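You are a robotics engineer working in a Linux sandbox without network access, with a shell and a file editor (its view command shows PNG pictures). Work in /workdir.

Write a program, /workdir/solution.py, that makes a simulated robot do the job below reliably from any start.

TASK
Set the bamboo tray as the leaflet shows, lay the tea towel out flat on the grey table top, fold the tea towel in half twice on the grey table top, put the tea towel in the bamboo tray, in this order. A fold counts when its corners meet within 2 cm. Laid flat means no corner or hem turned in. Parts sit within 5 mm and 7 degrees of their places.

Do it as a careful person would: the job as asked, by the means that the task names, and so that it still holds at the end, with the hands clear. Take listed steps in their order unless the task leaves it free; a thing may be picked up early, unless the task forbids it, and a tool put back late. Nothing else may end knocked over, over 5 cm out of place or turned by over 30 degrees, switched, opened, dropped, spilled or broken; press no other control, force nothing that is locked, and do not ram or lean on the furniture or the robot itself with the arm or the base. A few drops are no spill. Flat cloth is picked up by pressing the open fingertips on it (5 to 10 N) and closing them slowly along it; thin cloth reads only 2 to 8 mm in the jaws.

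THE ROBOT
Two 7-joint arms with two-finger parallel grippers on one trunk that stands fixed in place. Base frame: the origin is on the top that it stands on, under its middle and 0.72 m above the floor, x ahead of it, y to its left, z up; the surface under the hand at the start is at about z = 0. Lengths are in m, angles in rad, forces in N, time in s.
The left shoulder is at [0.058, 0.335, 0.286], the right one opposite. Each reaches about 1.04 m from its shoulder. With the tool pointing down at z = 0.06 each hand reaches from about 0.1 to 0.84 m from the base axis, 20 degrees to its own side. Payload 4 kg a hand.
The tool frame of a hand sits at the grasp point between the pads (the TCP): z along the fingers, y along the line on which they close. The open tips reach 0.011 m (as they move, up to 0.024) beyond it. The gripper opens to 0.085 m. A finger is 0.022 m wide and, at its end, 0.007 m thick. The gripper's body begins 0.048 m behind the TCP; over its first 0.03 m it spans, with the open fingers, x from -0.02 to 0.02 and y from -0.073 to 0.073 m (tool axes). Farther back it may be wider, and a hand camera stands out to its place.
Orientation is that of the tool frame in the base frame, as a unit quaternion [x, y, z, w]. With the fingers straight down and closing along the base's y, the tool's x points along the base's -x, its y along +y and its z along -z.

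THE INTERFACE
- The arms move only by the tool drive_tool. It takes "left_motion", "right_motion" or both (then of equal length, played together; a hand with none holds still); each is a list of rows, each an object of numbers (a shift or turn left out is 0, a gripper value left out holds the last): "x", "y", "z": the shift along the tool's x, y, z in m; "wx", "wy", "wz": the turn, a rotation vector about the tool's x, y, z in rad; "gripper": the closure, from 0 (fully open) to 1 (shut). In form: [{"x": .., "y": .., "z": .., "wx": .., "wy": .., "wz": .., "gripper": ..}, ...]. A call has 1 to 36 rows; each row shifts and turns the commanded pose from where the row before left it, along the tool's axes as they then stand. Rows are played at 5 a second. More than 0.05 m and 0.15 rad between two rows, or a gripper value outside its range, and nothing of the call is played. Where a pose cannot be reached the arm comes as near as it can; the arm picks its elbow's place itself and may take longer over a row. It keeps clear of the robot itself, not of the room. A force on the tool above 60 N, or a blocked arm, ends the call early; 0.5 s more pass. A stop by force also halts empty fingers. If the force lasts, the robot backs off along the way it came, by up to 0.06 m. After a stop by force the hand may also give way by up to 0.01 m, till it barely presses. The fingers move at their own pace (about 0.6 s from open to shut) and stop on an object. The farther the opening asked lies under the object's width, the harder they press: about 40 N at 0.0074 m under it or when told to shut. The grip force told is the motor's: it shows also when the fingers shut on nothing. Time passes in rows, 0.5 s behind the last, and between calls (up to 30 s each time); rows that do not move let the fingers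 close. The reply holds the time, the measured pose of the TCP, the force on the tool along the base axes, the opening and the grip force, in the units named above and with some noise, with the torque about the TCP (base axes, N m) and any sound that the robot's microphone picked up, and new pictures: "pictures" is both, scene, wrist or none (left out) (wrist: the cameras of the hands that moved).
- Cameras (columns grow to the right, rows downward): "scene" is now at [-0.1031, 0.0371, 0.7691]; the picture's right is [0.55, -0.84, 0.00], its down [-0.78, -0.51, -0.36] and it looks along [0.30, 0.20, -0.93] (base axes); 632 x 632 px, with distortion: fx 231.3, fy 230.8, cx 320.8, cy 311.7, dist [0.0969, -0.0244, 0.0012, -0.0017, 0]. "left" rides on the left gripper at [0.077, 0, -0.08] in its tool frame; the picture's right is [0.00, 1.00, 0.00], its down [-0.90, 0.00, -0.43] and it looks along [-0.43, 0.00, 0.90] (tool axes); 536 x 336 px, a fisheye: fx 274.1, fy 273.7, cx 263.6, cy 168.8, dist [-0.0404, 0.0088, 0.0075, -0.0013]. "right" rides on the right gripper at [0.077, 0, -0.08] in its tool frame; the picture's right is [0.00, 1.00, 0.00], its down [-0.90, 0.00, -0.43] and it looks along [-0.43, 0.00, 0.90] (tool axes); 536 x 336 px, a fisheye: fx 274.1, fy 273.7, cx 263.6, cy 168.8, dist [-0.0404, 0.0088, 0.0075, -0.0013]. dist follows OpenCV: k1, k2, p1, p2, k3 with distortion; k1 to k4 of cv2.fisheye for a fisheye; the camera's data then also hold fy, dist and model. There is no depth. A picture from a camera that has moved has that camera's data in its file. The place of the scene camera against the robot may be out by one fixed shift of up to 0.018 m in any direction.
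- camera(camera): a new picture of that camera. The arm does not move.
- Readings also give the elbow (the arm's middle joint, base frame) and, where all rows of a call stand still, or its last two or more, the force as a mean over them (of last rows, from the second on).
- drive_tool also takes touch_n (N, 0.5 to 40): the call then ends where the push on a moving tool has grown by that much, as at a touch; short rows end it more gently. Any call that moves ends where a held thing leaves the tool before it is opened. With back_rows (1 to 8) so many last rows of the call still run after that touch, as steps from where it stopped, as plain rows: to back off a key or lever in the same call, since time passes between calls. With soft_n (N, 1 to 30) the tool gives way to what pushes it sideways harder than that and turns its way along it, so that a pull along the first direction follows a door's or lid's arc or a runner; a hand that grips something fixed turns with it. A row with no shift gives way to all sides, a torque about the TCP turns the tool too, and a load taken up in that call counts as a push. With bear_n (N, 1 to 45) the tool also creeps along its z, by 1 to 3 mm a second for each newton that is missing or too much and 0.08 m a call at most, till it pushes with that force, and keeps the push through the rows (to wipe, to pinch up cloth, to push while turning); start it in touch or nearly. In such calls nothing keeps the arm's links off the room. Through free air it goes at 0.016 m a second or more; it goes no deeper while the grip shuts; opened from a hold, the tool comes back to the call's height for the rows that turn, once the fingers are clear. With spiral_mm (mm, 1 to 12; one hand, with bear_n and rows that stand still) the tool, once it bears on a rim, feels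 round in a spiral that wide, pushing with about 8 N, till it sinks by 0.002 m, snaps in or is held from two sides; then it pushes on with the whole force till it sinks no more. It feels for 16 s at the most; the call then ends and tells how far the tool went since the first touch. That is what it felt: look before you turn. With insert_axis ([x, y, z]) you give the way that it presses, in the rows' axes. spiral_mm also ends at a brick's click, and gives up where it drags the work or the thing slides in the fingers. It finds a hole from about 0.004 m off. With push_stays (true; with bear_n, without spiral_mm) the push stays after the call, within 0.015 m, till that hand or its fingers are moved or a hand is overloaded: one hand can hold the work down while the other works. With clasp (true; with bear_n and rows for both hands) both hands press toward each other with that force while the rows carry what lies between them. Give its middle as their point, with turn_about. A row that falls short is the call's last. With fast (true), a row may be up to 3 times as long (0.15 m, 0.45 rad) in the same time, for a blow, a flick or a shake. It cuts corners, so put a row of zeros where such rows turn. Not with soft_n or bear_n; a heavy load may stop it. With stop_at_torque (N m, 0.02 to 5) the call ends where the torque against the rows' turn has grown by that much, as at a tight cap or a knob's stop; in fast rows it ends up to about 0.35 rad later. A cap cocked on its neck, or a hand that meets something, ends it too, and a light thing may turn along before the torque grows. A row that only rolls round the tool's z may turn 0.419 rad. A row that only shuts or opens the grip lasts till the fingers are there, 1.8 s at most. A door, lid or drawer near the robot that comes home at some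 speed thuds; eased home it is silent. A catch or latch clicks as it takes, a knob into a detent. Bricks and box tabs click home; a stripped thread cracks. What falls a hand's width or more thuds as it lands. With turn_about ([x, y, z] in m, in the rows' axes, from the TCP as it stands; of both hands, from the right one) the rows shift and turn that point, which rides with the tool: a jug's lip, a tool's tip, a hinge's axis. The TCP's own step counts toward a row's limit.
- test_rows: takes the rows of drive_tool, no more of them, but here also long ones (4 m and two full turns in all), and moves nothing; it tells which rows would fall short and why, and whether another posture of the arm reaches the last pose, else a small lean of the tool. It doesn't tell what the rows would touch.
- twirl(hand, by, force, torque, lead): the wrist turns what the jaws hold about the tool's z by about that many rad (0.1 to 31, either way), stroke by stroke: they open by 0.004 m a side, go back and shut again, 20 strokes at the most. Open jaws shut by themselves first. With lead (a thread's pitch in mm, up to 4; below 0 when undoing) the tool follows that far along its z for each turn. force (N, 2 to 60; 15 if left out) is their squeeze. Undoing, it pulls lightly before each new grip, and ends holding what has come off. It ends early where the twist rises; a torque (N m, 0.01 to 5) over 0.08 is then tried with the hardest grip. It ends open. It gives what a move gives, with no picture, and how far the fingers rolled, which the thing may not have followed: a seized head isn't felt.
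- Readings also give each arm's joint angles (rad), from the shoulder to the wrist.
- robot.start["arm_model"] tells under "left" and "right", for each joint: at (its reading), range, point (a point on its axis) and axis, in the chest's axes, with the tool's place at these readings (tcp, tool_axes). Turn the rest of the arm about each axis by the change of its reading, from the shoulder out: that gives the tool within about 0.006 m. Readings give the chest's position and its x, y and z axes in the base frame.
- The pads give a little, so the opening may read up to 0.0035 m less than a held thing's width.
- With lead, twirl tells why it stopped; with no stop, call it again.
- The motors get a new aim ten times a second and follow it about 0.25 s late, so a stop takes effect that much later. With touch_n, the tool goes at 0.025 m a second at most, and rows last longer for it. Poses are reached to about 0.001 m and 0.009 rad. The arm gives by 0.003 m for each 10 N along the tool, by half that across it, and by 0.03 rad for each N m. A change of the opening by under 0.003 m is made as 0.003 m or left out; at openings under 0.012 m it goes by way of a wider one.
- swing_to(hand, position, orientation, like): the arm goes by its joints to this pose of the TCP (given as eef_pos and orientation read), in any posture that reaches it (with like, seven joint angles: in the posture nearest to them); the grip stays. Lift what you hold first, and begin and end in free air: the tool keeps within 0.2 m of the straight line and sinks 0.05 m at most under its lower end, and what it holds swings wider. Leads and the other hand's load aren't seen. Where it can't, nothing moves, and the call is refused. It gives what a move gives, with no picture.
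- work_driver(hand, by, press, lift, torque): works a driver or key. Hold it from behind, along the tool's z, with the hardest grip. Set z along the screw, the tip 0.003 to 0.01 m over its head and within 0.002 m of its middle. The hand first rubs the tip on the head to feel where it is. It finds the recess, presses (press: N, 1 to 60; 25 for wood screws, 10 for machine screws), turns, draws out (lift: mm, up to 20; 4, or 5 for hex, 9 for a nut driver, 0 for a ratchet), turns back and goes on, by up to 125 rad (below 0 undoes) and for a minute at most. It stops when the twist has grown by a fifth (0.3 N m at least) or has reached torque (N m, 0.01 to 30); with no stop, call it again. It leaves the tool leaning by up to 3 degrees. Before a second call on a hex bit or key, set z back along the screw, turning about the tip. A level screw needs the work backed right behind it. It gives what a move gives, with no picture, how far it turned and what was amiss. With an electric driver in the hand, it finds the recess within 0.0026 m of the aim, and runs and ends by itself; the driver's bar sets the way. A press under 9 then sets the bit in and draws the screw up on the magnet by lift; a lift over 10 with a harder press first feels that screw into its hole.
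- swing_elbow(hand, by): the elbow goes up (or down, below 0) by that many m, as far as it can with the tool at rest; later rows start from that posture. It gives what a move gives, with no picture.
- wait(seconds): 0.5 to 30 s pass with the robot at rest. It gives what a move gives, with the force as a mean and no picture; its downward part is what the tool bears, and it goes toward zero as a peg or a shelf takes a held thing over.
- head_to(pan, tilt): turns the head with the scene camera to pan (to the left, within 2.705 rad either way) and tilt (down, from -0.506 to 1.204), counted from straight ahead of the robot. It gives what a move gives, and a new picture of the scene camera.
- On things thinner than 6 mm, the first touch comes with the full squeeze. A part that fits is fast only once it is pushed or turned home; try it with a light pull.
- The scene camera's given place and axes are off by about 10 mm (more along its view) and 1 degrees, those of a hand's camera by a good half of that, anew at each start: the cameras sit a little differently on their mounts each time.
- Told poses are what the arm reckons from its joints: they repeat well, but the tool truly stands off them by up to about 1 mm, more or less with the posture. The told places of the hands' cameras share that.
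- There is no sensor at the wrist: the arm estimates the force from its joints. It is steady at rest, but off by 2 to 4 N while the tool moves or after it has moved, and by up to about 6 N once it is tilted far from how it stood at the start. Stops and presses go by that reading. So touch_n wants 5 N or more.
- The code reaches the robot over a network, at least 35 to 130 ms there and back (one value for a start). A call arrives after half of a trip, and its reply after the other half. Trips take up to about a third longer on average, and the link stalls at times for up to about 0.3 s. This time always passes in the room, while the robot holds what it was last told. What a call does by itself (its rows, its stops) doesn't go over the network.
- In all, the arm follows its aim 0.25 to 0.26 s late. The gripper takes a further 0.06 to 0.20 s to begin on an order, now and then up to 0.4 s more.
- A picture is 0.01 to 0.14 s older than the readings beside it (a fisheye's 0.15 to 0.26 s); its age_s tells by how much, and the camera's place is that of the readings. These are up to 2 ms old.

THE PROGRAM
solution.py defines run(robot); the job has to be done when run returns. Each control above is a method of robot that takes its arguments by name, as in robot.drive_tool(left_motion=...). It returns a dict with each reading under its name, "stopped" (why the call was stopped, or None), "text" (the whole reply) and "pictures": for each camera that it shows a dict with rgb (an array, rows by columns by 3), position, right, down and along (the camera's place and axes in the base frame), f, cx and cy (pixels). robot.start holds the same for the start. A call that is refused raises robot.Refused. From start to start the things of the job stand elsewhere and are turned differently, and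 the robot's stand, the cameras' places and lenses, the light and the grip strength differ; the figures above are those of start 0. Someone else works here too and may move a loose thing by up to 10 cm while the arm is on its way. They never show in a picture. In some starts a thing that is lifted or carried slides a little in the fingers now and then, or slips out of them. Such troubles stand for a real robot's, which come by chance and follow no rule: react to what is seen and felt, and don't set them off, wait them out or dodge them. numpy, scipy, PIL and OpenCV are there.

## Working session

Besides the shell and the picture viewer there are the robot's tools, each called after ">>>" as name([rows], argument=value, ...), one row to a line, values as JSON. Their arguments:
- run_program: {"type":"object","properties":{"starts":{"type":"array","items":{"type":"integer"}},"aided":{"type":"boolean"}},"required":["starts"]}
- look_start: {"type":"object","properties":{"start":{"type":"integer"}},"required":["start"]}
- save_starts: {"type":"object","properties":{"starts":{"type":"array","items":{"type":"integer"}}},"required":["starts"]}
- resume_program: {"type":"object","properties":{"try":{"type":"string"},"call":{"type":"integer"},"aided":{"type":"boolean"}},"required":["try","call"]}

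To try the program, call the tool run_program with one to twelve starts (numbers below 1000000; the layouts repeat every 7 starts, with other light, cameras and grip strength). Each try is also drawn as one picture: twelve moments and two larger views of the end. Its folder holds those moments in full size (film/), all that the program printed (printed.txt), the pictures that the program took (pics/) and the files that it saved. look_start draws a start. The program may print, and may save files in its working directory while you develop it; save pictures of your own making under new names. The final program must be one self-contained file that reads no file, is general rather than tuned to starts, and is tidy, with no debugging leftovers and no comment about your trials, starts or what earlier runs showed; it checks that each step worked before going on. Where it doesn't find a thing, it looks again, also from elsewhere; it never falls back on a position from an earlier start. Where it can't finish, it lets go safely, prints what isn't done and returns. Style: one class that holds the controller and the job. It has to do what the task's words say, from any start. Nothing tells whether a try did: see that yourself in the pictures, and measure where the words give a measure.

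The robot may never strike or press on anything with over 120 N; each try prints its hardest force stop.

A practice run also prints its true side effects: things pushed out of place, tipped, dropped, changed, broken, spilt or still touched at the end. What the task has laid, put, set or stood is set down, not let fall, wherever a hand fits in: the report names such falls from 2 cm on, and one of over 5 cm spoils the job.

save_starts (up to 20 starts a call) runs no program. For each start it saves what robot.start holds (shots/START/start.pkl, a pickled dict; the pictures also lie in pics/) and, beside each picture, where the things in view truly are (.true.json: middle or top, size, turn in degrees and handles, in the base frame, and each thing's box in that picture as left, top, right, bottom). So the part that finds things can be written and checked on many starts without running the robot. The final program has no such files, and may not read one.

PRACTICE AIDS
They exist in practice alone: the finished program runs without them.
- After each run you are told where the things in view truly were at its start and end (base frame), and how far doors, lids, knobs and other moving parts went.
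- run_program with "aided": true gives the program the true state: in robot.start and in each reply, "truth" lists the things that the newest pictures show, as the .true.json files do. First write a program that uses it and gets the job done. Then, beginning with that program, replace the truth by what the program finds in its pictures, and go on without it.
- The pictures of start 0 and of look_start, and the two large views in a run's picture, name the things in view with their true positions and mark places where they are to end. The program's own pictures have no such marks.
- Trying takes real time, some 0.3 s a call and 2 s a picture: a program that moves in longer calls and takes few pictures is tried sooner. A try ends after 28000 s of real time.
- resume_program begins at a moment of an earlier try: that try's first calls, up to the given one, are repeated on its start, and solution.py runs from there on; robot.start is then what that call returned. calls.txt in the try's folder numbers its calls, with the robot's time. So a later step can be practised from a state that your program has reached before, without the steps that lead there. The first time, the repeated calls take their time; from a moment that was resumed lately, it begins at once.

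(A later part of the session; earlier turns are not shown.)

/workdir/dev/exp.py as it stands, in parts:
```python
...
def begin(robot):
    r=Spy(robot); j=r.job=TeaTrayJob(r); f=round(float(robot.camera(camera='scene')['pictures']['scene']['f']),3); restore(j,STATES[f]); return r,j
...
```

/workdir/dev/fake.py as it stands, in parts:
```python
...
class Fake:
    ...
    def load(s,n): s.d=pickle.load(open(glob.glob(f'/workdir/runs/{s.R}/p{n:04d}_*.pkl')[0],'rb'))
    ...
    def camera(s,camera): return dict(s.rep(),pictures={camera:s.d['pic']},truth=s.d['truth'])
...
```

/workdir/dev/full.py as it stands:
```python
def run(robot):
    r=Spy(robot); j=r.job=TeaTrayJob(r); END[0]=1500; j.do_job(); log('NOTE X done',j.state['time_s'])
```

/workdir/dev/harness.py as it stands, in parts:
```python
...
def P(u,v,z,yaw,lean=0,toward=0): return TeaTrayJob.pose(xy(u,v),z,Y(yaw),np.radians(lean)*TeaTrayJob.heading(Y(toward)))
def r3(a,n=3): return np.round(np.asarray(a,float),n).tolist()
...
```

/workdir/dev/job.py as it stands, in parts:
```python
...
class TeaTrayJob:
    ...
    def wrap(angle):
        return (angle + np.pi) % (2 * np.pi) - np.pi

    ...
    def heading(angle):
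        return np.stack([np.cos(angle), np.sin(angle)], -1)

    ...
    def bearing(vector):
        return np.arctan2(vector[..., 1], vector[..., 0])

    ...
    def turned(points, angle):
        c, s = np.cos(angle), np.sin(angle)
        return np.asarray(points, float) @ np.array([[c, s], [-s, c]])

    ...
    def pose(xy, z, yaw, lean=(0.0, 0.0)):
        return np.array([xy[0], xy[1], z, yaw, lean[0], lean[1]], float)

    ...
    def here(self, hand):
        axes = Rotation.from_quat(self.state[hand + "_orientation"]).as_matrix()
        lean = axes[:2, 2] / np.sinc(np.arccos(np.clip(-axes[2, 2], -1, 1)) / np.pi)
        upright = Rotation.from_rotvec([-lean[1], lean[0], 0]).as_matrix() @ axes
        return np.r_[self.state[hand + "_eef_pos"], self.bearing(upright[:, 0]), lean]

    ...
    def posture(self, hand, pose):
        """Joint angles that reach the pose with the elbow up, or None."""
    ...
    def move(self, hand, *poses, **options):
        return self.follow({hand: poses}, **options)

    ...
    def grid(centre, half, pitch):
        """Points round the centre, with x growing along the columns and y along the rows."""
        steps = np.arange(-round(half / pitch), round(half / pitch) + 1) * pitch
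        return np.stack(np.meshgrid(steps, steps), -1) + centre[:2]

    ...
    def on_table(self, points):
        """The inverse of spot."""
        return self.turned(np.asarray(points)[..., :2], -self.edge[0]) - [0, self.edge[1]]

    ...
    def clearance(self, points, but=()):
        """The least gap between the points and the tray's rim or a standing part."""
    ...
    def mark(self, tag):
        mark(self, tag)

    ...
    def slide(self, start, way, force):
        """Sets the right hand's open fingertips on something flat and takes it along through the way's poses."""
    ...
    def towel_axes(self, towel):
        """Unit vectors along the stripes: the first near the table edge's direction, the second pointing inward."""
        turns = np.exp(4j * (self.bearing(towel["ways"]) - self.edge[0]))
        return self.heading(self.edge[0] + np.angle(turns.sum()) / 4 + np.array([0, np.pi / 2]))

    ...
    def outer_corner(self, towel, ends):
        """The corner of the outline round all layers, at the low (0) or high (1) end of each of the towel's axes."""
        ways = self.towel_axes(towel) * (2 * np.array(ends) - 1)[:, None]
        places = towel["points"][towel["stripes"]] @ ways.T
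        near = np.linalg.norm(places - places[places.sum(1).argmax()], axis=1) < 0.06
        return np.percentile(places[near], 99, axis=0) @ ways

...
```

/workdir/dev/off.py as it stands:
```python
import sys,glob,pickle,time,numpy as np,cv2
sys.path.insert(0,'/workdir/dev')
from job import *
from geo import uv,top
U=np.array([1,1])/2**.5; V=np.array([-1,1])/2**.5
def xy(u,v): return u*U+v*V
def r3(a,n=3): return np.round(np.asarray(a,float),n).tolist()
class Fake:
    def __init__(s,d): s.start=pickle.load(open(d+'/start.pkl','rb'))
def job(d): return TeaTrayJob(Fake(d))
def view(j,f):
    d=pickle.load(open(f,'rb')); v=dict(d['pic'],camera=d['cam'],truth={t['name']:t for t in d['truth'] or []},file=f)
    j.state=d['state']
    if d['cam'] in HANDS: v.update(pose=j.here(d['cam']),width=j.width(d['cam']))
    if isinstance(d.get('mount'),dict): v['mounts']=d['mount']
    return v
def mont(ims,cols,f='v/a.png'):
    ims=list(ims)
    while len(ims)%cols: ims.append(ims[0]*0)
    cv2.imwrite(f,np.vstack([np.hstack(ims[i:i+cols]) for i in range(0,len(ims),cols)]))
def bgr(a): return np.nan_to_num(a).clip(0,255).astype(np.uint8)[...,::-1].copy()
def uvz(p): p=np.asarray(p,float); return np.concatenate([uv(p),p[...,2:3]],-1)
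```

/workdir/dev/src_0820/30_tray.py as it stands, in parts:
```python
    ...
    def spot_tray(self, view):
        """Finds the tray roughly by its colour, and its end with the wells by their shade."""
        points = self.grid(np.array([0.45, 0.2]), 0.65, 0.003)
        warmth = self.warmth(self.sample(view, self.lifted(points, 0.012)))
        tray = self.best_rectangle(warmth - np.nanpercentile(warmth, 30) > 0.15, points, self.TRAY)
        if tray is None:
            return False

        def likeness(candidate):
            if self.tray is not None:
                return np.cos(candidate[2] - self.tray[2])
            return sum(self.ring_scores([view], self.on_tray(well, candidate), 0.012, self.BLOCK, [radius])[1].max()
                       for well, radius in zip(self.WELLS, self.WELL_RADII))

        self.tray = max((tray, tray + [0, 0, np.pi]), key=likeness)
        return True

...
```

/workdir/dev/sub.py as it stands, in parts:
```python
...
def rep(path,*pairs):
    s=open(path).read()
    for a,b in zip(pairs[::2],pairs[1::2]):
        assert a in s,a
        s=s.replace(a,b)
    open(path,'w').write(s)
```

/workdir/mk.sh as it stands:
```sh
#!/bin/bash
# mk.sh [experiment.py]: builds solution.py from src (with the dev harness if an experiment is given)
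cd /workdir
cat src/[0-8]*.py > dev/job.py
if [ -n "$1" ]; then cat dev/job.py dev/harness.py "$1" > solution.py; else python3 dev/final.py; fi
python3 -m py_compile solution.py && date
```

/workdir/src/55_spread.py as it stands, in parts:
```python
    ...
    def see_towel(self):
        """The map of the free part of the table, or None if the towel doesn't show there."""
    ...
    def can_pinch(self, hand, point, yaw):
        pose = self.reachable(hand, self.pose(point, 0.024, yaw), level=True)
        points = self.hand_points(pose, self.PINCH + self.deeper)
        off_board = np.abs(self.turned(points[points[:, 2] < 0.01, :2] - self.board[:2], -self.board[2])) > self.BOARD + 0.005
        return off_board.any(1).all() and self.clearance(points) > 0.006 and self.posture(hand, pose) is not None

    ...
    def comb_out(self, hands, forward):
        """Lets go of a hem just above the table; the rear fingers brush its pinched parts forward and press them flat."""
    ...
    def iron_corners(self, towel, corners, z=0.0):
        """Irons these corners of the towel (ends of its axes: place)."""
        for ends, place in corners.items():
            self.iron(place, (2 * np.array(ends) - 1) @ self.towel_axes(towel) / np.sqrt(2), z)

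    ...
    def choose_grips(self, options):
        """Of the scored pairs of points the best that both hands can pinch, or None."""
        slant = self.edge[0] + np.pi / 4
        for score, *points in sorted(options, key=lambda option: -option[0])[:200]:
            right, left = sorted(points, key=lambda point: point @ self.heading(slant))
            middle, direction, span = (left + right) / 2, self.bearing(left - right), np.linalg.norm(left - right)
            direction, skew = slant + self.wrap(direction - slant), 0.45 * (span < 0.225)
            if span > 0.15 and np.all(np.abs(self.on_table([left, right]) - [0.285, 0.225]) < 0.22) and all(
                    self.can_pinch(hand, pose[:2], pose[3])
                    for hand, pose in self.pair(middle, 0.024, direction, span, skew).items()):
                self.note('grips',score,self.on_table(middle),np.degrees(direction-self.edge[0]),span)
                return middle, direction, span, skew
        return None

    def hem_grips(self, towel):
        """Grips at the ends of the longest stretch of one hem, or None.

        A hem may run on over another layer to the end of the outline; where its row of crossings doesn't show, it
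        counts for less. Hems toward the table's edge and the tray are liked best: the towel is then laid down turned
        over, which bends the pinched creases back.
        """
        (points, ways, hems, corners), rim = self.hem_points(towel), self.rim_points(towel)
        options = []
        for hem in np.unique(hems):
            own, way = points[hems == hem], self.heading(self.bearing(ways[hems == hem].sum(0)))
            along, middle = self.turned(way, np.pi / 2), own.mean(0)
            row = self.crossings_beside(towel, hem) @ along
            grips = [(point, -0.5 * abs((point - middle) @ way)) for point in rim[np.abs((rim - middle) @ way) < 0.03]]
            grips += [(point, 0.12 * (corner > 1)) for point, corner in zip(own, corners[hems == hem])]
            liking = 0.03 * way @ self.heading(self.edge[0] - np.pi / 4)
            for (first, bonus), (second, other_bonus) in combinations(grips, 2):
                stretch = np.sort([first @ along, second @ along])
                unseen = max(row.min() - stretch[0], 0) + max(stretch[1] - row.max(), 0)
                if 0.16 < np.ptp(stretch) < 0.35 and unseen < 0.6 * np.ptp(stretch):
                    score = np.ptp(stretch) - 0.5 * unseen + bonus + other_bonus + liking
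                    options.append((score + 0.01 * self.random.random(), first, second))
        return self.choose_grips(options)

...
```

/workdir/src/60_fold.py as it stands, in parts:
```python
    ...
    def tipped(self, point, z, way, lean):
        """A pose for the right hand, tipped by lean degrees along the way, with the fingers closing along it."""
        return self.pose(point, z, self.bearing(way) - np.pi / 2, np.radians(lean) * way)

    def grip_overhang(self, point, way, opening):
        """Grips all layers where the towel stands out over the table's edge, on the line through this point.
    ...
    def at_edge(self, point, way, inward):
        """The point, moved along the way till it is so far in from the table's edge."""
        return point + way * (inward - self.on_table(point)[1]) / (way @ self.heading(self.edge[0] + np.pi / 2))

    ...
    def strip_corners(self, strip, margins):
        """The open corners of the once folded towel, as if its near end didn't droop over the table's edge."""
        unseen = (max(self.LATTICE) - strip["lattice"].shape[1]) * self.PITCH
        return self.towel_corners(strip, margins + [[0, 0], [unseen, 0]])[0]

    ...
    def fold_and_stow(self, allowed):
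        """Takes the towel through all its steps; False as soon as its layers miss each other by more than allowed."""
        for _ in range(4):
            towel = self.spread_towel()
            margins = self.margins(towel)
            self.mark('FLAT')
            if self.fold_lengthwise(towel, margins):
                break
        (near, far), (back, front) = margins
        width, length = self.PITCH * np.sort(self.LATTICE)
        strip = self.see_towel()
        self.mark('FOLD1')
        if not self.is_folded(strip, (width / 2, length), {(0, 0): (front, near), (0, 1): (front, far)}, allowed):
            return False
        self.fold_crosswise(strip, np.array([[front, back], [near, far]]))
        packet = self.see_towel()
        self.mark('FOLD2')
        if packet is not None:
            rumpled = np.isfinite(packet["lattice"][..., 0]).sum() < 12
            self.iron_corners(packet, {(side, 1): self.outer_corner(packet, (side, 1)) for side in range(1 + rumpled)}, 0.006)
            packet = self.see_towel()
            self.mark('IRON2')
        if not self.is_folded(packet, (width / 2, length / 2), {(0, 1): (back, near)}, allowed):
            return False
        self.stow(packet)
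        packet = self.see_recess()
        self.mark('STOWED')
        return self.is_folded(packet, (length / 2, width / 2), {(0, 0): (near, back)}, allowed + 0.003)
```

View /workdir/v/a.png

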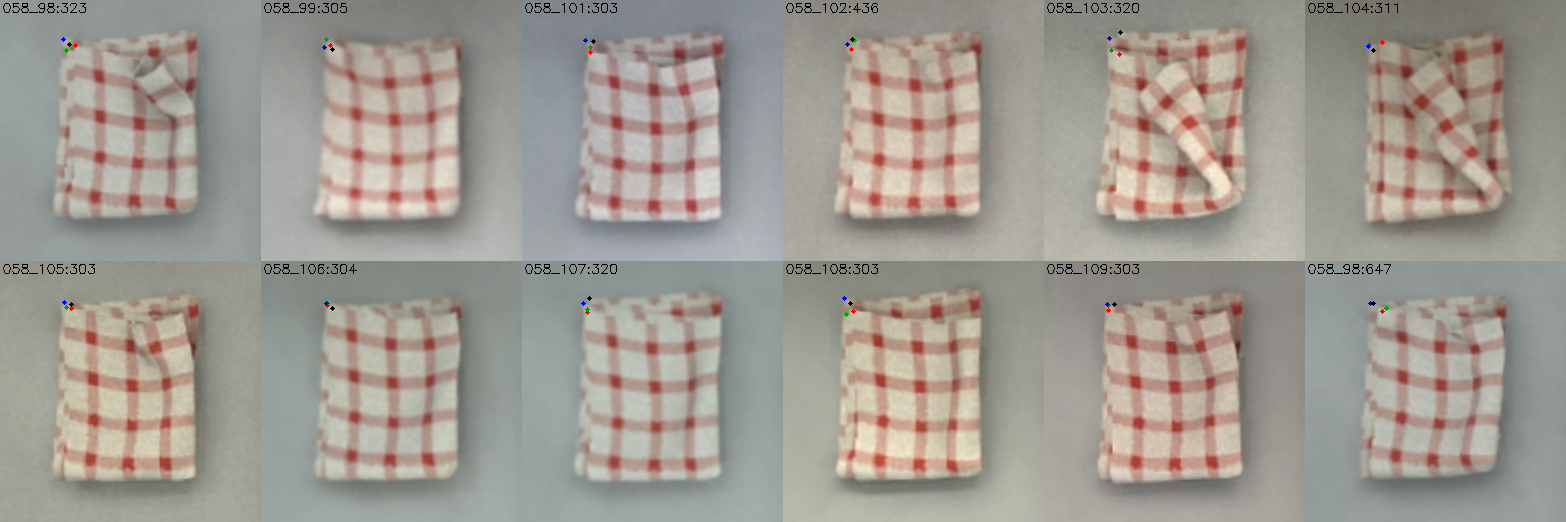

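```bash
cd /workdir && head -34 runs/058_start100/log.txt | grep -v wait | cut -c1-170; grep -n -A14 "REP FOLD2 650" runs/058_start102/log.txt | cut -c1-230; grep -B12 -A3 "passed its limit" runs/058_start103/log.txt | cut -c1-260; python3 - <<'EOF'
import pickle,cv2,numpy as np,glob
fs=sorted(glob.glob('/workdir/runs/058_start100/p0*.pkl'))
ims=[]
for f in fs[:9]:
    d=pickle.load(open(f,'rb')); im=cv2.resize(d['pic']['rgb'][...,::-1],(536,336)); cv2.putText(im,f[-16:],(5,15),0,0.5,(0,0,255),1); ims.append(im); print(f[-16:],d['tray'],d['mount']['right'].round(3))
cv2.imwrite('/workdir/v/a.png',np.vstack([np.hstack(ims[i:i+3]) for i in (0,3,6)]))
EOF
```

```text
2 camera scene
3 drive_tool t6/5  l[0.8201, -0.0052, 0.3396] w0.0853 F[-0.1, 1.1, -1.2] q[-0.5, 0.7, -0.1, 0.8, 0.1, 1.7, -0.4] 
4 swing_to t15/11  r[-0.2698, -0.1452, 0.2801] w0.0853 F[1.7, -1.6, -0.2] q[2.8, -0.4, -0.1, 2.2, -0.0, 1.3, 0.0] 
6 camera right
7 drive_tool t22/19  r[0.565, -0.2492, 0.1924] w0.0853 F[1.4, -0.3, -0.4] q[0.9, 1.2, 1.0, 0.1, -1.0, 1.7, -0.2] 
9 camera right
10 drive_tool t25/24  r[0.5087, -0.1072, 0.1469] w0.0853 F[0.5, 0.8, 0.2] q[1.2, 1.2, 1.0, 0.4, -0.9, 1.6, 0.5] 
12 camera right
13 drive_tool t29/28  r[0.503, -0.2403, 0.1481] w0.0853 F[0.2, 0.4, -0.3] q[1.0, 1.2, 0.9, 0.5, -0.8, 1.6, 1.5] 
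15 camera right
16 drive_tool t32/31  r[0.5424, -0.1359, 0.147] w0.0853 F[0.9, 0.0, 0.1] q[1.1, 1.2, 0.8, 0.2, -0.7, 1.6, 2.2] 
18 camera right
19 drive_tool t36/36  r[0.315, -0.2648, 0.1764] w0.0853 F[0.9, 0.9, 1.0] q[0.8, 0.3, -0.0, 2.2, -0.0, -0.1, 3.1] 
21 camera right
23 camera scene
24 swing_to t48/48  r[-0.2703, -0.1452, 0.2799] w0.0853 F[0.9, 2.1, 1.2] q[2.8, -0.4, -0.1, 2.2, -0.0, 1.3, -0.0] 
26 camera right
27 drive_tool t55/54  r[0.5666, -0.2481, 0.1918] w0.0853 F[-0.8, 0.4, 0.8] q[0.9, 1.2, 1.0, 0.1, -1.0, 1.7, -0.2] 
29 camera right
30 drive_tool t58/57  r[0.5082, -0.1043, 0.1463] w0.0853 F[1.5, -0.5, 0.1] q[1.2, 1.2, 1.0, 0.4, -0.9, 1.6, 0.6] 
32 camera right
33 drive_tool t62/60  r[0.5044, -0.2375, 0.1482] w0.0853 F[0.9, 0.9, -1.1] q[1.0, 1.2, 0.9, 0.5, -0.8, 1.7, 1.5] 
781:NOTE REP FOLD2 650 01:6/-11|12 02:5/4|10 03:-1/4|6 12:-1/14|16 13:-7/14|17 23:-6/0|6 z [14, 14, 6, 9] 0.28 0.019
782-651 drive_tool t1535/2332  r[0.3379, -0.0763, 0.0376] w0.03 F[0.2, 0.7, 0.7] q[1.0, 0.9, -0.3, 1.4, 0.4, 0.9, 0.1] 
783-652 drive_tool t1537/2334 {'bear_n': 6} r[0.3376, -0.0755, 0.0283] w0.03 F[0.6, 0.4, 3.7] q[1.0, 0.9, -0.3, 1.4, 0.4, 0.9, 0.1] 
784-653 drive_tool t1541/2343 {'bear_n': 6} r[0.3169, -0.0544, 0.0137] w0.0862 F[1.3, 0.0, 5.3] q[1.0, 0.9, -0.3, 1.4, 0.4, 0.8, 0.1] 
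785-654 drive_tool t1542/2345  r[0.3163, -0.0549, 0.0777] w0.085 F[0.5, 0.2, -0.6] q[1.0, 0.8, -0.4, 1.4, 0.3, 0.9, 0.1] 
786-655 drive_tool t1543/2348  r[0.3173, -0.0547, 0.1503] w0.085 F[-1.2, -0.6, -0.1] q[1.0, 0.8, -0.4, 1.3, 0.3, 1.1, 0.1] 
787-656 drive_tool t1545/2353  r[0.3549, -0.161, 0.3853] w0.085 F[-1.2, 0.7, -0.2] q[0.9, 0.7, -0.2, 0.7, 0.1, 1.8, -0.3] 
788-657 wait t1546/2354 {'seconds': 0.5} 
789-658 camera right towel [[0.423, -0.137, 0.207], [0.362, -0.098, 0.339], [0.359, -0.183, 0.085], [0.406, -0.225, 0.044]] 0.17 0.383
790-NOTE REP IRON2 658 23:47/-42|75 z [207, 339, 85, 44] 0.17 0.383
791-659 drive_tool t1551/2361  r[-0.0795, -0.6206, 0.2977] w0.0846 F[-0.7, 1.2, 0.2] q[-0.1, 0.1, 0.4, 1.7, -0.1, 1.3, 0.3] 
792-660 drive_tool t1552/2362  l[0.6807, -0.0216, 0.3287] w0.0846 F[-0.9, 0.2, 0.4] q[-0.7, 0.4, -0.7, 1.3, 0.3, 1.5, -0.7] 
793-661 drive_tool t1554/2363  l[0.9074, 0.0391, 0.2703] w0.0846 F[-1.3, -0.2, 0.7] q[-0.7, 1.0, -0.6, 0.5, 0.5, 1.7, -0.4] 
794-662 wait t1554/2363 {'seconds': 0.5} 
795-663 camera left towel [[0.296, -0.227, 0.001], [0.298, -0.17, 0.001], [0.21, -0.292, 0.01], [0.278, -0.35, 0.001]] 0.3 0.062
383 drive_tool t774/1115  r[0.1762, 0.0385, 0.1497] w0.03 F[1.3, -1.4, -0.3] q[1.1, 0.7, -0.6, 1.6, 0.4, 1.0, -1.1] 
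384 drive_tool t776/1117  r[0.3562, -0.1594, 0.387] w0.0852 F[0.5, -0.6, 0.6] q[0.8, 0.7, -0.6, 0.7, 0.4, 1.8, -0.4] 
385 wait t777/1117 {'seconds': 0.5} 
386 camera right towel [[0.144, -0.17, 0.009], [0.168, 0.038, 0.01], [0.507, 0.028, 0.001], [0.429, -0.174, 0.001]] 0.8 0.023
NOTE X shut 386 0.8
NOTE grips 0.4142 [0.1747, 0.2799] 86.2607 0.1954
387 drive_tool t783/1123  l[0.1826, 0.0177, 0.036] w0.0384 F[-2.1, -0.4, -0.5] q[-1.4, -0.8, -2.1, 2.5, -1.1, 0.8, 0.6] r[0.1689, -0.1795, 0.0393] w0.0384 F[0.4, -3.4, 0.8] q[0.4, 0.8, -0.9, 2.1, 1.0, 0.8, 0.7] 
388 drive_tool t785/1124 {'touch_n': 5} l[0.1807, 0.0148, 0.0264] w0.0384 F[-2.3, 0.7, 0.1] q[-1.5, -0.8, -2.1, 2.5, -1.1, 0.8, 0.7] r[0.1689, -0.1791, 0.0259] w0.0389 F[1.7, -2.5, 2.3] q[0.5, 0.8, -0.9, 2.1, 1.0, 0.7, 0.7] 
389 drive_tool t793/1142 {'bear_n': 8} l[0.1809, 0.0153, 0.0273] w0.0024 F[0.1, 2.5, 8.4] q[-1.5, -0.8, -2.1, 2.5, -1.1, 0.9, 0.7] r[0.1694, -0.1786, 0.0269] w0.0 F[-0.1, -1.2, 8.2] q[0.5, 0.8, -0.9, 2.1, 1.0, 0.7, 0.7] 
390 drive_tool t794/1144  l[0.1806, 0.0154, 0.033] w0.0024 F[-1.4, 1.0, -1.1] q[-1.4, -0.8, -2.1, 2.5, -1.1, 0.9, 0.6] r[0.1691, -0.179, 0.0325] w0.0 F[1.4, -1.5, 0.3] q[0.5, 0.8, -0.9, 2.1, 1.0, 0.7, 0.7] stopped in row 1 (right hand): the held thing left the
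391 drive_tool t795/1146  l[0.1807, 0.0154, 0.0328] w0.0403 F[-1.4, 0.9, -1.2] q[-1.4, -0.8, -2.1, 2.5, -1.1, 0.9, 0.6] r[0.1691, -0.1789, 0.0323] w0.0408 F[1.4, -1.5, 0.3] q[0.5, 0.8, -0.9, 2.1, 1.0, 0.7, 0.7] 
392 drive_tool t796/1148  l[0.185, 0.0045, 0.0821] w0.0403 F[-0.4, 0.1, -0.8] q[-1.3, -0.7, -1.9, 2.4, -0.8, 1.0, 0.4] r[0.1688, -0.1791, 0.0829] w0.0408 F[1.6, -0.4, 1.1] q[0.4, 0.8, -1.0, 2.0, 0.9, 0.8, 0.8] 
393 drive_tool t797/1148  l[0.1839, 0.0189, 0.1332] w0.0852 F[-1.0, 1.1, -0.4] q[-1.3, -0.6, -1.9, 2.2, -0.6, 1.2, 0.3] stopped in row 4 (right hand): the force on the tool passed its limit at 68 N (the readings are from after the stop) (hand on the other arm)
394 swing_to REFUSED it found no way there; nothing moved
395 drive_tool t798/1150  r[0.1767, -0.1701, 0.1507] w0.0408 F[1.3, -2.2, -0.3] q[0.2, 0.6, -1.2, 2.0, 0.7, 0.9, 1.0] 
396 drive_tool t800/1151  r[0.1979, -0.1688, 0.1781] w0.0852 F[-0.7, -2.7, -0.3] q[0.2, 0.6, -1.2, 1.9, 0.6, 1.0, 0.9]  right hand out of reach, approached as far as the arm can: row 3 (row 3: the arm would meet the other arm; short by 0.018 m and 0.122 rad)
/p0002_scene.pkl None [0. 0. 0. 0. 0. 0.]
/p0006_right.pkl [-0.069      -0.29949999  3.14159265] [0. 0. 0. 0. 0. 0.]
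/p0009_right.pkl [0.56397462 0.34193724 2.16921515] [0. 0. 0. 0. 0. 0.]
/p0012_right.pkl [0.56397462 0.34193724 2.16921515] [0. 0. 0. 0. 0. 0.]
/p0015_right.pkl [0.56397462 0.34193724 2.16921515] [0. 0. 0. 0. 0. 0.]
/p0018_right.pkl [0.56397462 0.34193724 2.16921515] [0. 0. 0. 0. 0. 0.]
/p0021_right.pkl [0.56397462 0.34193724 2.16921515] [0. 0. 0. 0. 0. 0.]
/p0023_scene.pkl [0.56681574 0.33872757 2.12914271] [0. 0. 0. 0. 0. 0.]
/p0026_right.pkl [-0.069      -0.29949999  3.14159265] [0. 0. 0. 0. 0. 0.]
```

View /workdir/v/a.png

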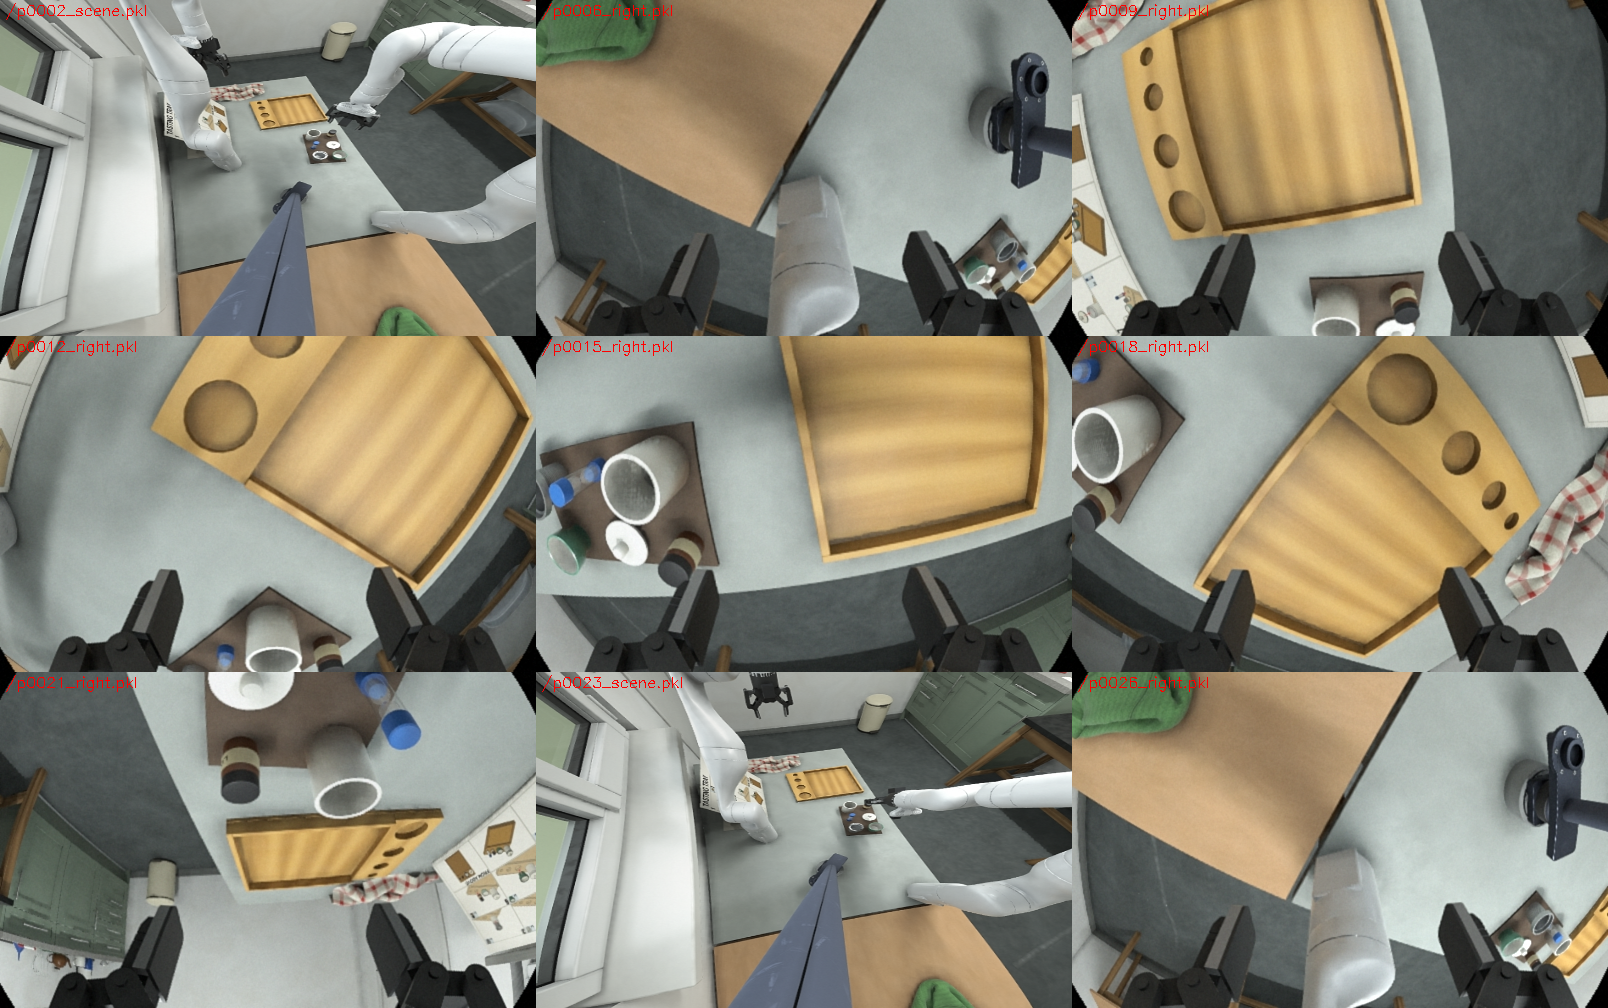

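```bash
cd /workdir && sed -n '795,815p' runs/058_start102/log.txt | cut -c1-200; cat runs/05[678]_*/log.txt | grep "NOTE grips" | python3 -c "
import sys,re,numpy as np
L=[]
for l in sys.stdin:
    v=[float(x) for x in re.findall(r'-?[0-9.]+(?:e-?\d+)?',l)]; m=np.array(v[1:3]); h=np.array([np.cos(np.radians(v[3])),np.sin(np.radians(v[3]))])*v[4]/2; L.append(np.r_[m+h,m-h])
L=np.array(L); print(len(L)); print(np.round(np.percentile(L,[0,2,5,10,25,50,75,95,100],axis=0),2))
d=np.linalg.norm(L[:,:2]-[0.276,0.55],axis=1); print(np.round(np.percentile(d,[0,2,5,10,25,50]),2))
"; for f in runs/058_*/log.txt; do grep -m3 "NOTE grips" $f | cut -c12- | tr '\n' '|'; echo; done; grep -c "other arm" runs/05[5678]_*/log.txt | grep -v ":0"
```

```text
663 camera left towel [[0.296, -0.227, 0.001], [0.298, -0.17, 0.001], [0.21, -0.292, 0.01], [0.278, -0.35, 0.001]] 0.3 0.062
664 drive_tool t1557/2366  l[0.8398, -0.1932, 0.27] w0.0846 F[-0.5, 0.4, 1.0] q[-0.3, 1.0, -0.6, 0.6, 0.5, 1.6, -0.7] 
665 wait t1558/2366 {'seconds': 0.5} 
666 camera left towel [[0.296, -0.227, 0.001], [0.298, -0.17, 0.001], [0.21, -0.292, 0.01], [0.278, -0.35, 0.001]] 0.3 0.062
667 drive_tool t1560/2368  l[0.6177, -0.1107, 0.2709] w0.0846 F[-0.2, 1.3, 1.6] q[-0.5, 0.5, -0.7, 1.5, 0.3, 1.3, -1.0] 
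668 wait t1561/2369 {'seconds': 0.5} 
669 camera left towel [[0.296, -0.227, 0.001], [0.298, -0.17, 0.001], [0.21, -0.292, 0.01], [0.278, -0.35, 0.001]] 0.3 0.062
670 drive_tool t1564/2371  l[0.8685, 0.2385, 0.2686] w0.0846 F[0.3, 2.1, 1.3] q[-1.1, 0.8, -0.6, 0.9, 0.4, 1.6, -0.1] 
671 wait t1565/2371 {'seconds': 0.5} 
672 camera left towel [[0.296, -0.227, 0.001], [0.298, -0.17, 0.001], [0.21, -0.292, 0.01], [0.278, -0.35, 0.001]] 0.3 0.062
673 drive_tool t1569/2375  l[0.3171, -0.0607, 0.2723] w0.0846 F[-0.3, 0.8, 0.5] q[-1.0, -0.3, -1.2, 2.0, -0.3, 1.3, -0.9] 
674 wait t1570/2376 {'seconds': 0.5} 
675 camera left towel [[0.296, -0.227, 0.001], [0.298, -0.17, 0.001], [0.21, -0.292, 0.01], [0.278, -0.35, 0.001]] 0.3 0.062
NOTE draw [0.2649, -0.0158]
676 drive_tool t1571/2377  r[-0.0803, -0.6204, 0.301] w0.0846 F[0.0, 1.4, -1.2] q[-0.1, 0.1, 0.4, 1.7, -0.1, 1.3, 0.3] 
677 drive_tool t1575/2381  l[0.2651, -0.3761, 0.0382] w0.0382 F[0.3, 0.9, 1.8] q[-2.0, -1.0, -2.4, 1.4, -0.7, 1.0, 0.4] 
678 drive_tool t1576/2383 {'touch_n': 5} l[0.2643, -0.3762, 0.0268] w0.0382 F[0.1, 1.5, 0.9] q[-2.0, -1.0, -2.4, 1.4, -0.7, 1.0, 0.4] 
679 drive_tool t1597/2452 {'bear_n': 8} l[0.2646, -0.3817, -0.0486] w0.0 F[7.2, -7.5, 5.4] q[-2.0, -1.2, -2.5, 1.3, -0.8, 0.9, 0.5] 
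680 drive_tool t1598/2456  l[0.2642, -0.3814, -0.0453] w0.0 F[8.3, -8.1, 0.2] q[-2.0, -1.1, -2.5, 1.3, -0.8, 0.9, 0.5] 
681 drive_tool t1601/2467  l[0.2638, -0.3819, -0.0464] w0.0398 F[0.0, -1.8, 0.9] q[-2.0, -1.2, -2.5, 1.3, -0.8, 1.0, 0.4] 
682 drive_tool t1602/2472  l[0.2646, -0.3769, 0.0051] w0.0398 F[2.0, 0.1, 0.4] q[-2.0, -1.1, -2.4, 1.4, -0.8, 1.0, 0.4] 
308
[[0.14 0.02 0.08 0.01]
 [0.18 0.08 0.13 0.01]
 [0.21 0.09 0.13 0.01]
 [0.35 0.11 0.14 0.02]
 [0.41 0.17 0.16 0.07]
 [0.43 0.35 0.24 0.1 ]
 [0.45 0.37 0.3  0.16]
 [0.48 0.39 0.42 0.37]
 [0.49 0.42 0.46 0.41]]
[0.17 0.18 0.2  0.21 0.23 0.25]

0.3845 [0.3564, 0.1898] 70.652 0.3845|0.4541 [0.3811, 0.211] 71.7804 0.3048|0.2349 [0.4015, 0.2588] 71.9014 0.2372|
0.3899 [0.3501, 0.1937] 69.6471 0.3899|0.4536 [0.401, 0.1989] 79.8014 0.3088|0.2159 [0.319, 0.2507] 52.3634 0.291|
0.3789 [0.3397, 0.1972] 62.0726 0.3789|0.3834 [0.4275, 0.2201] 94.7557 0.2389|0.5721 [0.4329, 0.2435] 92.6253 0.3083|
0.3814 [0.3237, 0.1982] 60.6111 0.3814|0.423 [0.3817, 0.2112] 78.9782 0.2945|0.2092 [0.3855, 0.1718] 39.5554 0.186|
0.3854 [0.313, 0.202] 56.9559 0.3854|0.4167 [0.3935, 0.224] 75.3504 0.2932|0.3317 [0.313, 0.2442] 60.3437 0.3251|
0.3847 [0.3524, 0.1883] 69.4461 0.3847|0.4266 [0.3942, 0.2129] 76.9707 0.3009|
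0.3767 [0.3232, 0.2047] 55.242 0.3767|0.3901 [0.408, 0.2157] 87.3403 0.24|0.5633 [0.4364, 0.2511] 94.6087 0.3033|
0.388 [0.3528, 0.1917] 71.9709 0.388|0.4635 [0.3773, 0.1988] 73.607 0.3135|0.3396 [0.2837, 0.2548] 32.8605 0.3396|
0.3892 [0.3557, 0.1904] 69.3215 0.3892|0.4546 [0.3802, 0.2064] 74.9759 0.3102|0.2197 [0.2694, 0.2875] 75.1919 0.1834|
0.3916 [0.3563, 0.1927] 71.513 0.3916|0.4649 [0.3804, 0.1972] 73.645 0.3153|0.2053 [0.3589, 0.3281] 27.5219 0.1695|
0.3896 [0.3508, 0.193] 68.1608 0.3896|0.4523 [0.3885, 0.2097] 81.3762 0.3134|
runs/055_start62/log.txt:1
runs/055_start65/log.txt:1
runs/056_start75/log.txt:1
runs/057_start95/log.txt:1
runs/058_start103/log.txt:4
runs/058_start104/log.txt:1
runs/058_start105/log.txt:1
runs/058_start107/log.txt:1
runs/058_start108/log.txt:2
```

```bash
cd /workdir && for f in runs/05[5678]_*/log.txt; do grep -n "other arm\|REFUSED" $f | while IFS=: read n rest; do echo "== ${f:5:12} $(head -$n $f | grep -E 'NOTE (grips|draw|span|REP)' | tail -1 | cut -c1-60)"; echo "$rest" | sed -E 's/ w[0-9.]+ F\[[^]]*\]//g' | cut -c1-330; done; done
```

```text
== 055_start62/ NOTE grips 0.375 [0.3981, 0.2226] 97.7281 0.1555
252 drive_tool t470/534 {'touch_n': 5} l[0.3882, -0.0615, 0.0293] q[0.3, 0.5, -0.1, 2.4, 0.3, 0.2, -0.4] r[0.4109, -0.2191, 0.0305] q[0.5, 1.2, -0.9, 1.2, 0.9, 1.2, 1.5] stopped in row 4 (left hand): the force on the tool changed by as much as was asked (hand on the other arm); the commanded pose now lies on the row's 
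== 055_start65/ NOTE grips 0.2393 [0.3519, 0.3078] 39.3633 0.1704
359 drive_tool t668/789 {'touch_n': 5} l[0.4175, 0.0004, 0.0281] q[0.2, 0.5, 0.0, 2.5, 0.3, 0.2, 0.7] r[0.2855, -0.1089, 0.0282] q[0.7, 0.9, -0.7, 1.6, 0.8, 0.9, 0.2] stopped in row 3 (left hand): the force on the tool changed by as much as was asked (hand on the other arm); the commanded pose now lies on the row's 
== 056_start75/ NOTE grips 0.1811 [0.354, 0.3022] 41.9205 0.1678
299 drive_tool t502/688 {'touch_n': 5} l[0.416, -0.0013, 0.0327] q[0.3, 0.5, 0.1, 2.5, -0.1, 0.2, 1.1] r[0.2916, -0.1154, 0.0316] q[0.7, 0.9, -0.6, 1.6, 0.7, 0.8, 0.3] stopped in row 3 (left hand): the force on the tool changed by as much as was asked (hand on the other arm); the commanded pose now lies on the row's 
== 057_start95/ NOTE grips 0.1549 [0.3199, 0.1959] 119.7851 0.1609
406 drive_tool t856/1274 {'touch_n': 5} l[0.3418, -0.1117, 0.391] q[0.0, -0.0, -0.5, 1.6, -0.0, 1.5, 0.6] r[0.2239, -0.2172, 0.3875] q[0.6, 0.3, -0.5, 1.3, 0.1, 1.6, 1.0] stopped in row 1 (left hand): the force on the tool changed by as much as was asked (hand on the other arm); the commanded pose now lies on the row's 
== 058_start103 NOTE grips 0.4142 [0.1747, 0.2799] 86.2607 0.1954
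393 drive_tool t797/1148  l[0.1839, 0.0189, 0.1332] q[-1.3, -0.6, -1.9, 2.2, -0.6, 1.2, 0.3] stopped in row 4 (right hand): the force on the tool passed its limit at 68 N (the readings are from after the stop) (hand on the other arm); the comm
== 058_start103 NOTE grips 0.4142 [0.1747, 0.2799] 86.2607 0.1954
394 swing_to REFUSED it found no way there; nothing moved
== 058_start103 NOTE grips 0.4142 [0.1747, 0.2799] 86.2607 0.1954
396 drive_tool t800/1151  r[0.1979, -0.1688, 0.1781] q[0.2, 0.6, -1.2, 1.9, 0.6, 1.0, 0.9]  right hand out of reach, approached as far as the arm can: row 3 (row 3: the arm would meet the other arm; short by 0.018 m and 0.122 rad)
== 058_start103 NOTE draw [0.2532, 0.2657]
399 drive_tool t802/1153  r[0.1978, -0.1689, 0.178] q[0.2, 0.6, -1.2, 1.9, 0.6, 1.0, 0.9]  right hand out of reach, approached as far as the arm can: row 1 (row 1: the arm would meet the other arm; short by 0.022 m and 0.0 rad)
== 058_start103 NOTE grips 0.1014 [0.3707, 0.301] 52.9208 0.1662
427 drive_tool t896/1282 {'touch_n': 5} l[0.4196, 0.0066, 0.036] q[0.1, 0.5, -0.1, 2.5, 0.3, 0.2, 0.5] r[0.3202, -0.1285, 0.0334] q[0.6, 1.0, -0.8, 1.5, 0.8, 0.9, 0.5] stopped in row 3 (left hand): the force on the tool changed by as much as was asked (hand on the other arm); the commanded pose now lies on the row's 
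== 058_start104 NOTE span 0.2986 0.0027 0.0023
458 swing_to REFUSED it found no way there; nothing moved
== 058_start104 NOTE span 0.2986 0.0027 0.0023
460 drive_tool t967/1408  r[0.3065, -0.124, 0.3255] q[0.6, 0.7, -1.1, 1.1, 0.6, 1.7, -0.7]  right hand out of reach, approached as far as the arm can: row 7 (row 7: the arm would meet the other arm; short by 0.01 m and 0.0 rad)
== 058_start105 NOTE grips 0.1032 [0.3202, 0.3158] 41.1889 0.1824
672 drive_tool t1475/2265 {'touch_n': 5} l[0.3893, 0.0134, 0.0356] q[0.3, 0.5, -0.1, 2.5, 0.6, 0.3, 0.2] r[0.2511, -0.1078, 0.0339] q[0.9, 0.8, -0.4, 1.8, 0.4, 0.7, 0.5] stopped in row 2 (left hand): the force on the tool changed by as much as was asked (hand on the other arm); the commanded pose now lies on the row's 
== 058_start107 NOTE span 0.1703 0.0036 0.0028
588 drive_tool t1303/2085  l[0.6337, -0.0091, 0.3044] q[-2.9, -0.4, -2.3, 1.5, -0.3, 1.4, 0.3]  left hand out of reach, approached as far as the arm can: row 21 (row 21: the arm would meet the other arm; short by 0.014 m and 0.122 rad)
== 058_start108 NOTE grips 0.1086 [0.3708, 0.3044] 59.4914 0.1682
625 drive_tool t1368/2012 {'touch_n': 5} l[0.4133, 0.0169, 0.0304] q[0.1, 0.5, -0.1, 2.5, 0.5, 0.2, 0.2] r[0.3286, -0.1348, 0.029] q[0.9, 0.9, -0.3, 1.5, 0.3, 0.8, 1.0] stopped in row 3 (left hand): the force on the tool changed by as much as was asked (hand on the other arm); the commanded pose now lies on the row's 
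== 058_start108 NOTE grips 0.1369 [0.4071, 0.3317] 87.205 0.1633
642 drive_tool t1422/2119 {'touch_n': 5} l[0.4072, 0.0557, 0.0366] q[-0.2, 0.5, -0.4, 2.5, 0.7, 0.3, -0.4] r[0.4035, -0.1238, 0.028] q[0.8, 1.1, -0.5, 1.1, 0.4, 1.0, 1.5] stopped in row 3 (right hand): the force on the tool changed by as much as was asked (hand on the other arm); the commanded pose now lies on the row's
```

```bash
cd /workdir && python3 - <<'EOF'
import sys; sys.path.insert(0,'dev')
from sub import *
rep('src/30_tray.py','points = self.grid(np.array([0.45, 0.2]), 0.65, 0.003)','points = self.grid(np.array([0.65, 0.3]), 0.55, 0.003)')
rep('src/55_spread.py','''        return off_board.any(1).all() and self.clearance(points) > 0.006 and self.posture(hand, pose) is not None''',
'''        return self.on_table(point)[1] > 0.012 and off_board.any(1).all() and self.clearance(points) > 0.006 \\
            and self.posture(hand, pose) is not None''',
'''if span > 0.15 and np.all(''','''if span > 0.19 and self.on_table(left)[0] > 0.28 and np.all(''','if 0.16 < np.ptp(stretch)','if 0.19 < np.ptp(stretch)')
rep('src/60_fold.py','''        if packet is not None:
            rumpled = np.isfinite(packet["lattice"][..., 0]).sum() < 12
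            self.iron_corners(packet, {(side, 1): self.outer_corner(packet, (side, 1)) for side in range(1 + rumpled)}, 0.006)
            packet = self.see_towel()
            self.mark('IRON2')
''','')
EOF
./mk.sh dev/full.py; cat > dev/t22.py <<'EOF'
import sys; sys.path.insert(0,'/workdir/dev')
from tv import *
from multiprocessing import Pool
def one(R):
    j=job(R); f=sorted(glob.glob(R+'/p000*scene.pkl'))
    if not f: return
    v=view(j,f[0]); ok=j.spot_tray(v); t=[x for x in v['truth'].values() if x['name']=='bamboo tray']
    return R[-12:],ok,None if not ok else r3([*(j.tray[:2]-[0.56,0.338]),j.wrap(j.tray[2]-np.pi/4)])
if __name__=='__main__':
    L=[x for x in Pool(4).map(one,sorted(glob.glob('/workdir/runs/05[3-8]*'))) if x]; print(len(L))
    for x in L:
        if not x[1] or np.abs(x[2][:2]).max()>0.04 or abs(x[2][2])>0.15: print(x)
EOF
python3 dev/t22.py
echo "058_start103 058_start104 058_start98 058_start108 058_start99 058_start101" > dev/resumes.txt
./mkr.sh <<'EOF'
M=np.array([[0.014,0.026],[0.026,0.014]])
def cross(j,strip,margins,way,inset,offset,pics=False):
    self=j; overhang=0.02
    for _ in range(3):
        across, lengthwise = self.towel_axes(strip)
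        near, far = self.strip_corners(strip, margins)
        end, yaw = near + inset * across, self.bearing(-lengthwise)
        start, goal = (self.pose(place + (0.07-inset) * across + 0.06 * lengthwise, 0, yaw) for place in (end, self.at_edge(end, lengthwise, -overhang)))
        self.slide(start, [goal], 4)
        strip = self.see_towel(); rep(j,'SLID')
        near, far = self.strip_corners(strip, margins)
        lengthwise = self.heading(self.bearing(far - near)); across = self.turned(lengthwise, -np.pi / 2); end = near + inset * across
        if abs(self.on_table(end)[1] + overhang) < 0.006 and self.grip_overhang(end, lengthwise, 0.05): break
    start = self.here("right")[:2]
    goal = far + inset * across - (offset + (start - near) @ lengthwise) * lengthwise
    poses=[self.tipped(start + part * (goal - start), z, lengthwise, lean) for part, z, lean in way]
    if pics:
        j.move('left',P(0.66,-0.15,0.25,0),P(0.62,-0.2,0.14,0,50,180),opening=0.085)
        for p in poses: self.move('right',p,step=0.02); j.robot.camera(camera='left')
    else: self.move("right",*poses,step=0.02)
    self.comb_out(["right"], lengthwise)
    if pics: j.robot.camera(camera='left'); j.move('left',P(0.66,-0.15,0.25,0))
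def run(robot):
    r,j=begin(robot); s=j.see_towel(); rep(j,'FOLD1')
    cross(j,s,M,[(0.05, 0.05, 60), (0.23, 0.13, 40), (0.4,0.153,28),(0.6, 0.18, 15), (0.87, 0.135, 0), (0.95, 0.075, 0), (1, 0.037, 0)],0.058,0.04,True)
    j.see_towel(); rep(j,'FOLD2'); print(*[l for l in open('log.txt') if 'REP' in l])
EOF
```

```text
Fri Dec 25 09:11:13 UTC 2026
72
('/053_start43', True, [0.056, -0.013, 0.0])
('/053_start48', True, [0.041, 0.028, 0.0])
('/056_start80', True, [0.05, -0.008, 0.0])
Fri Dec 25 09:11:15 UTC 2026
```

>>> resume_program(try="058_start103", call=294, aided=true)

```text
start 103: the program ran to its end; ended at 628 s after 48 calls; force stops 0; side effects: none; picture: runs/059_start103/film.png
truly, at the start (base frame, m): brewing cup middle [0.388, 0.118, 0.037], turned 35.0 degrees; steel infuser middle [0.258, 0.025, 0.032], turned 35.0 degrees; china lid middle [0.379, 0.01, 0.021], turned 35.0 degrees; tasting bowl middle [0.306, -0.042, 0.027], turned 35.0 degrees; sample jar middle [0.446, 0.054, 0.032], turned 35.0 degrees; sand timer middle [0.32, 0.075, 0.042], turned 35.0 degrees; tea towel middle [0.588, 0.655, 0.017], its own corners [[0.648, 0.542, 0.001], [0.746, 0.611, 0.001], [0.558, 0.821, 0.001], [0.446, 0.727, 0.001]], 43% lying open; grey table top top [0.235, 0.289, 0.0], turned -135.0 degrees; bamboo tray top [0.589, 0.309, 0.006], turned 45.0 degrees; short parts board middle [0.346, 0.039, 0.003], turned 35.0 degrees; tasting leaflet middle [0.223, 0.575, 0.133], turned 53.0 degrees; bamboo tray middle [0.56, 0.338, 0.012], turned 45.0 degrees
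truly, at the end (base frame, m): brewing cup middle [0.413, 0.353, 0.037], turned 64.0 degrees; steel infuser middle [0.413, 0.351, 0.052], turned 84.0 degrees; china lid middle [0.413, 0.352, 0.086], turned 68.0 degrees; tasting bowl middle [0.469, 0.409, 0.027], turned 64.0 degrees; sample jar middle [0.517, 0.457, 0.032], turned 64.0 degrees; sand timer middle [0.555, 0.495, 0.042], turned 64.0 degrees; tea towel middle [0.317, 0.163, 0.008], its own corners [[0.223, 0.189, 0.031], [0.233, 0.195, 0.006], [0.212, 0.173, 0.01], [0.214, 0.185, 0.005]], 26% lying open; grey table top top [0.235, 0.289, 0.0], turned -135.0 degrees; bamboo tray top [0.589, 0.309, 0.006], turned 45.0 degrees; bamboo tray middle [0.56, 0.338, 0.012], turned 45.0 degrees; tasting leaflet middle [0.223, 0.575, 0.133], turned 53.0 degrees
NOTE REP FOLD1 4 01:-4/-1|13 23:11/7|13 z [5, 17, 3, 5] 0.52 0.017
 NOTE REP SLID 13 01:-4/-1|13 23:11/8|13 z [5, 17, 3, 5] 0.53 0.017
 NOTE REP FOLD2 47 01:11/-3|28 02:-19/-4|29 03:-9/4|28 12:-30/-1|31 13:-21/6|21 23:10/7|13 z [31, 6, 10, 5] 0.26 0.047
```

```bash
cd /workdir; cat > dev/lp.py <<'EOF'
import pickle,cv2,numpy as np,glob,sys
sys.path.insert(0,'/workdir/dev')
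from off import mont
ims=[]
for R in sys.argv[1:]:
  for f in sorted(glob.glob(f'/workdir/runs/{R}*/p0*left.pkl')):
    d=pickle.load(open(f,'rb')); im=d['pic']['rgb'][...,::-1][::-1,::-1][:,68:468].copy(); cv2.putText(im,f[-14:-9],(5,15),0,0.5,(0,0,255),1); ims.append(im)
mont(ims,4)
EOF
python3 dev/lp.py 059
```

```text
(no output)
```

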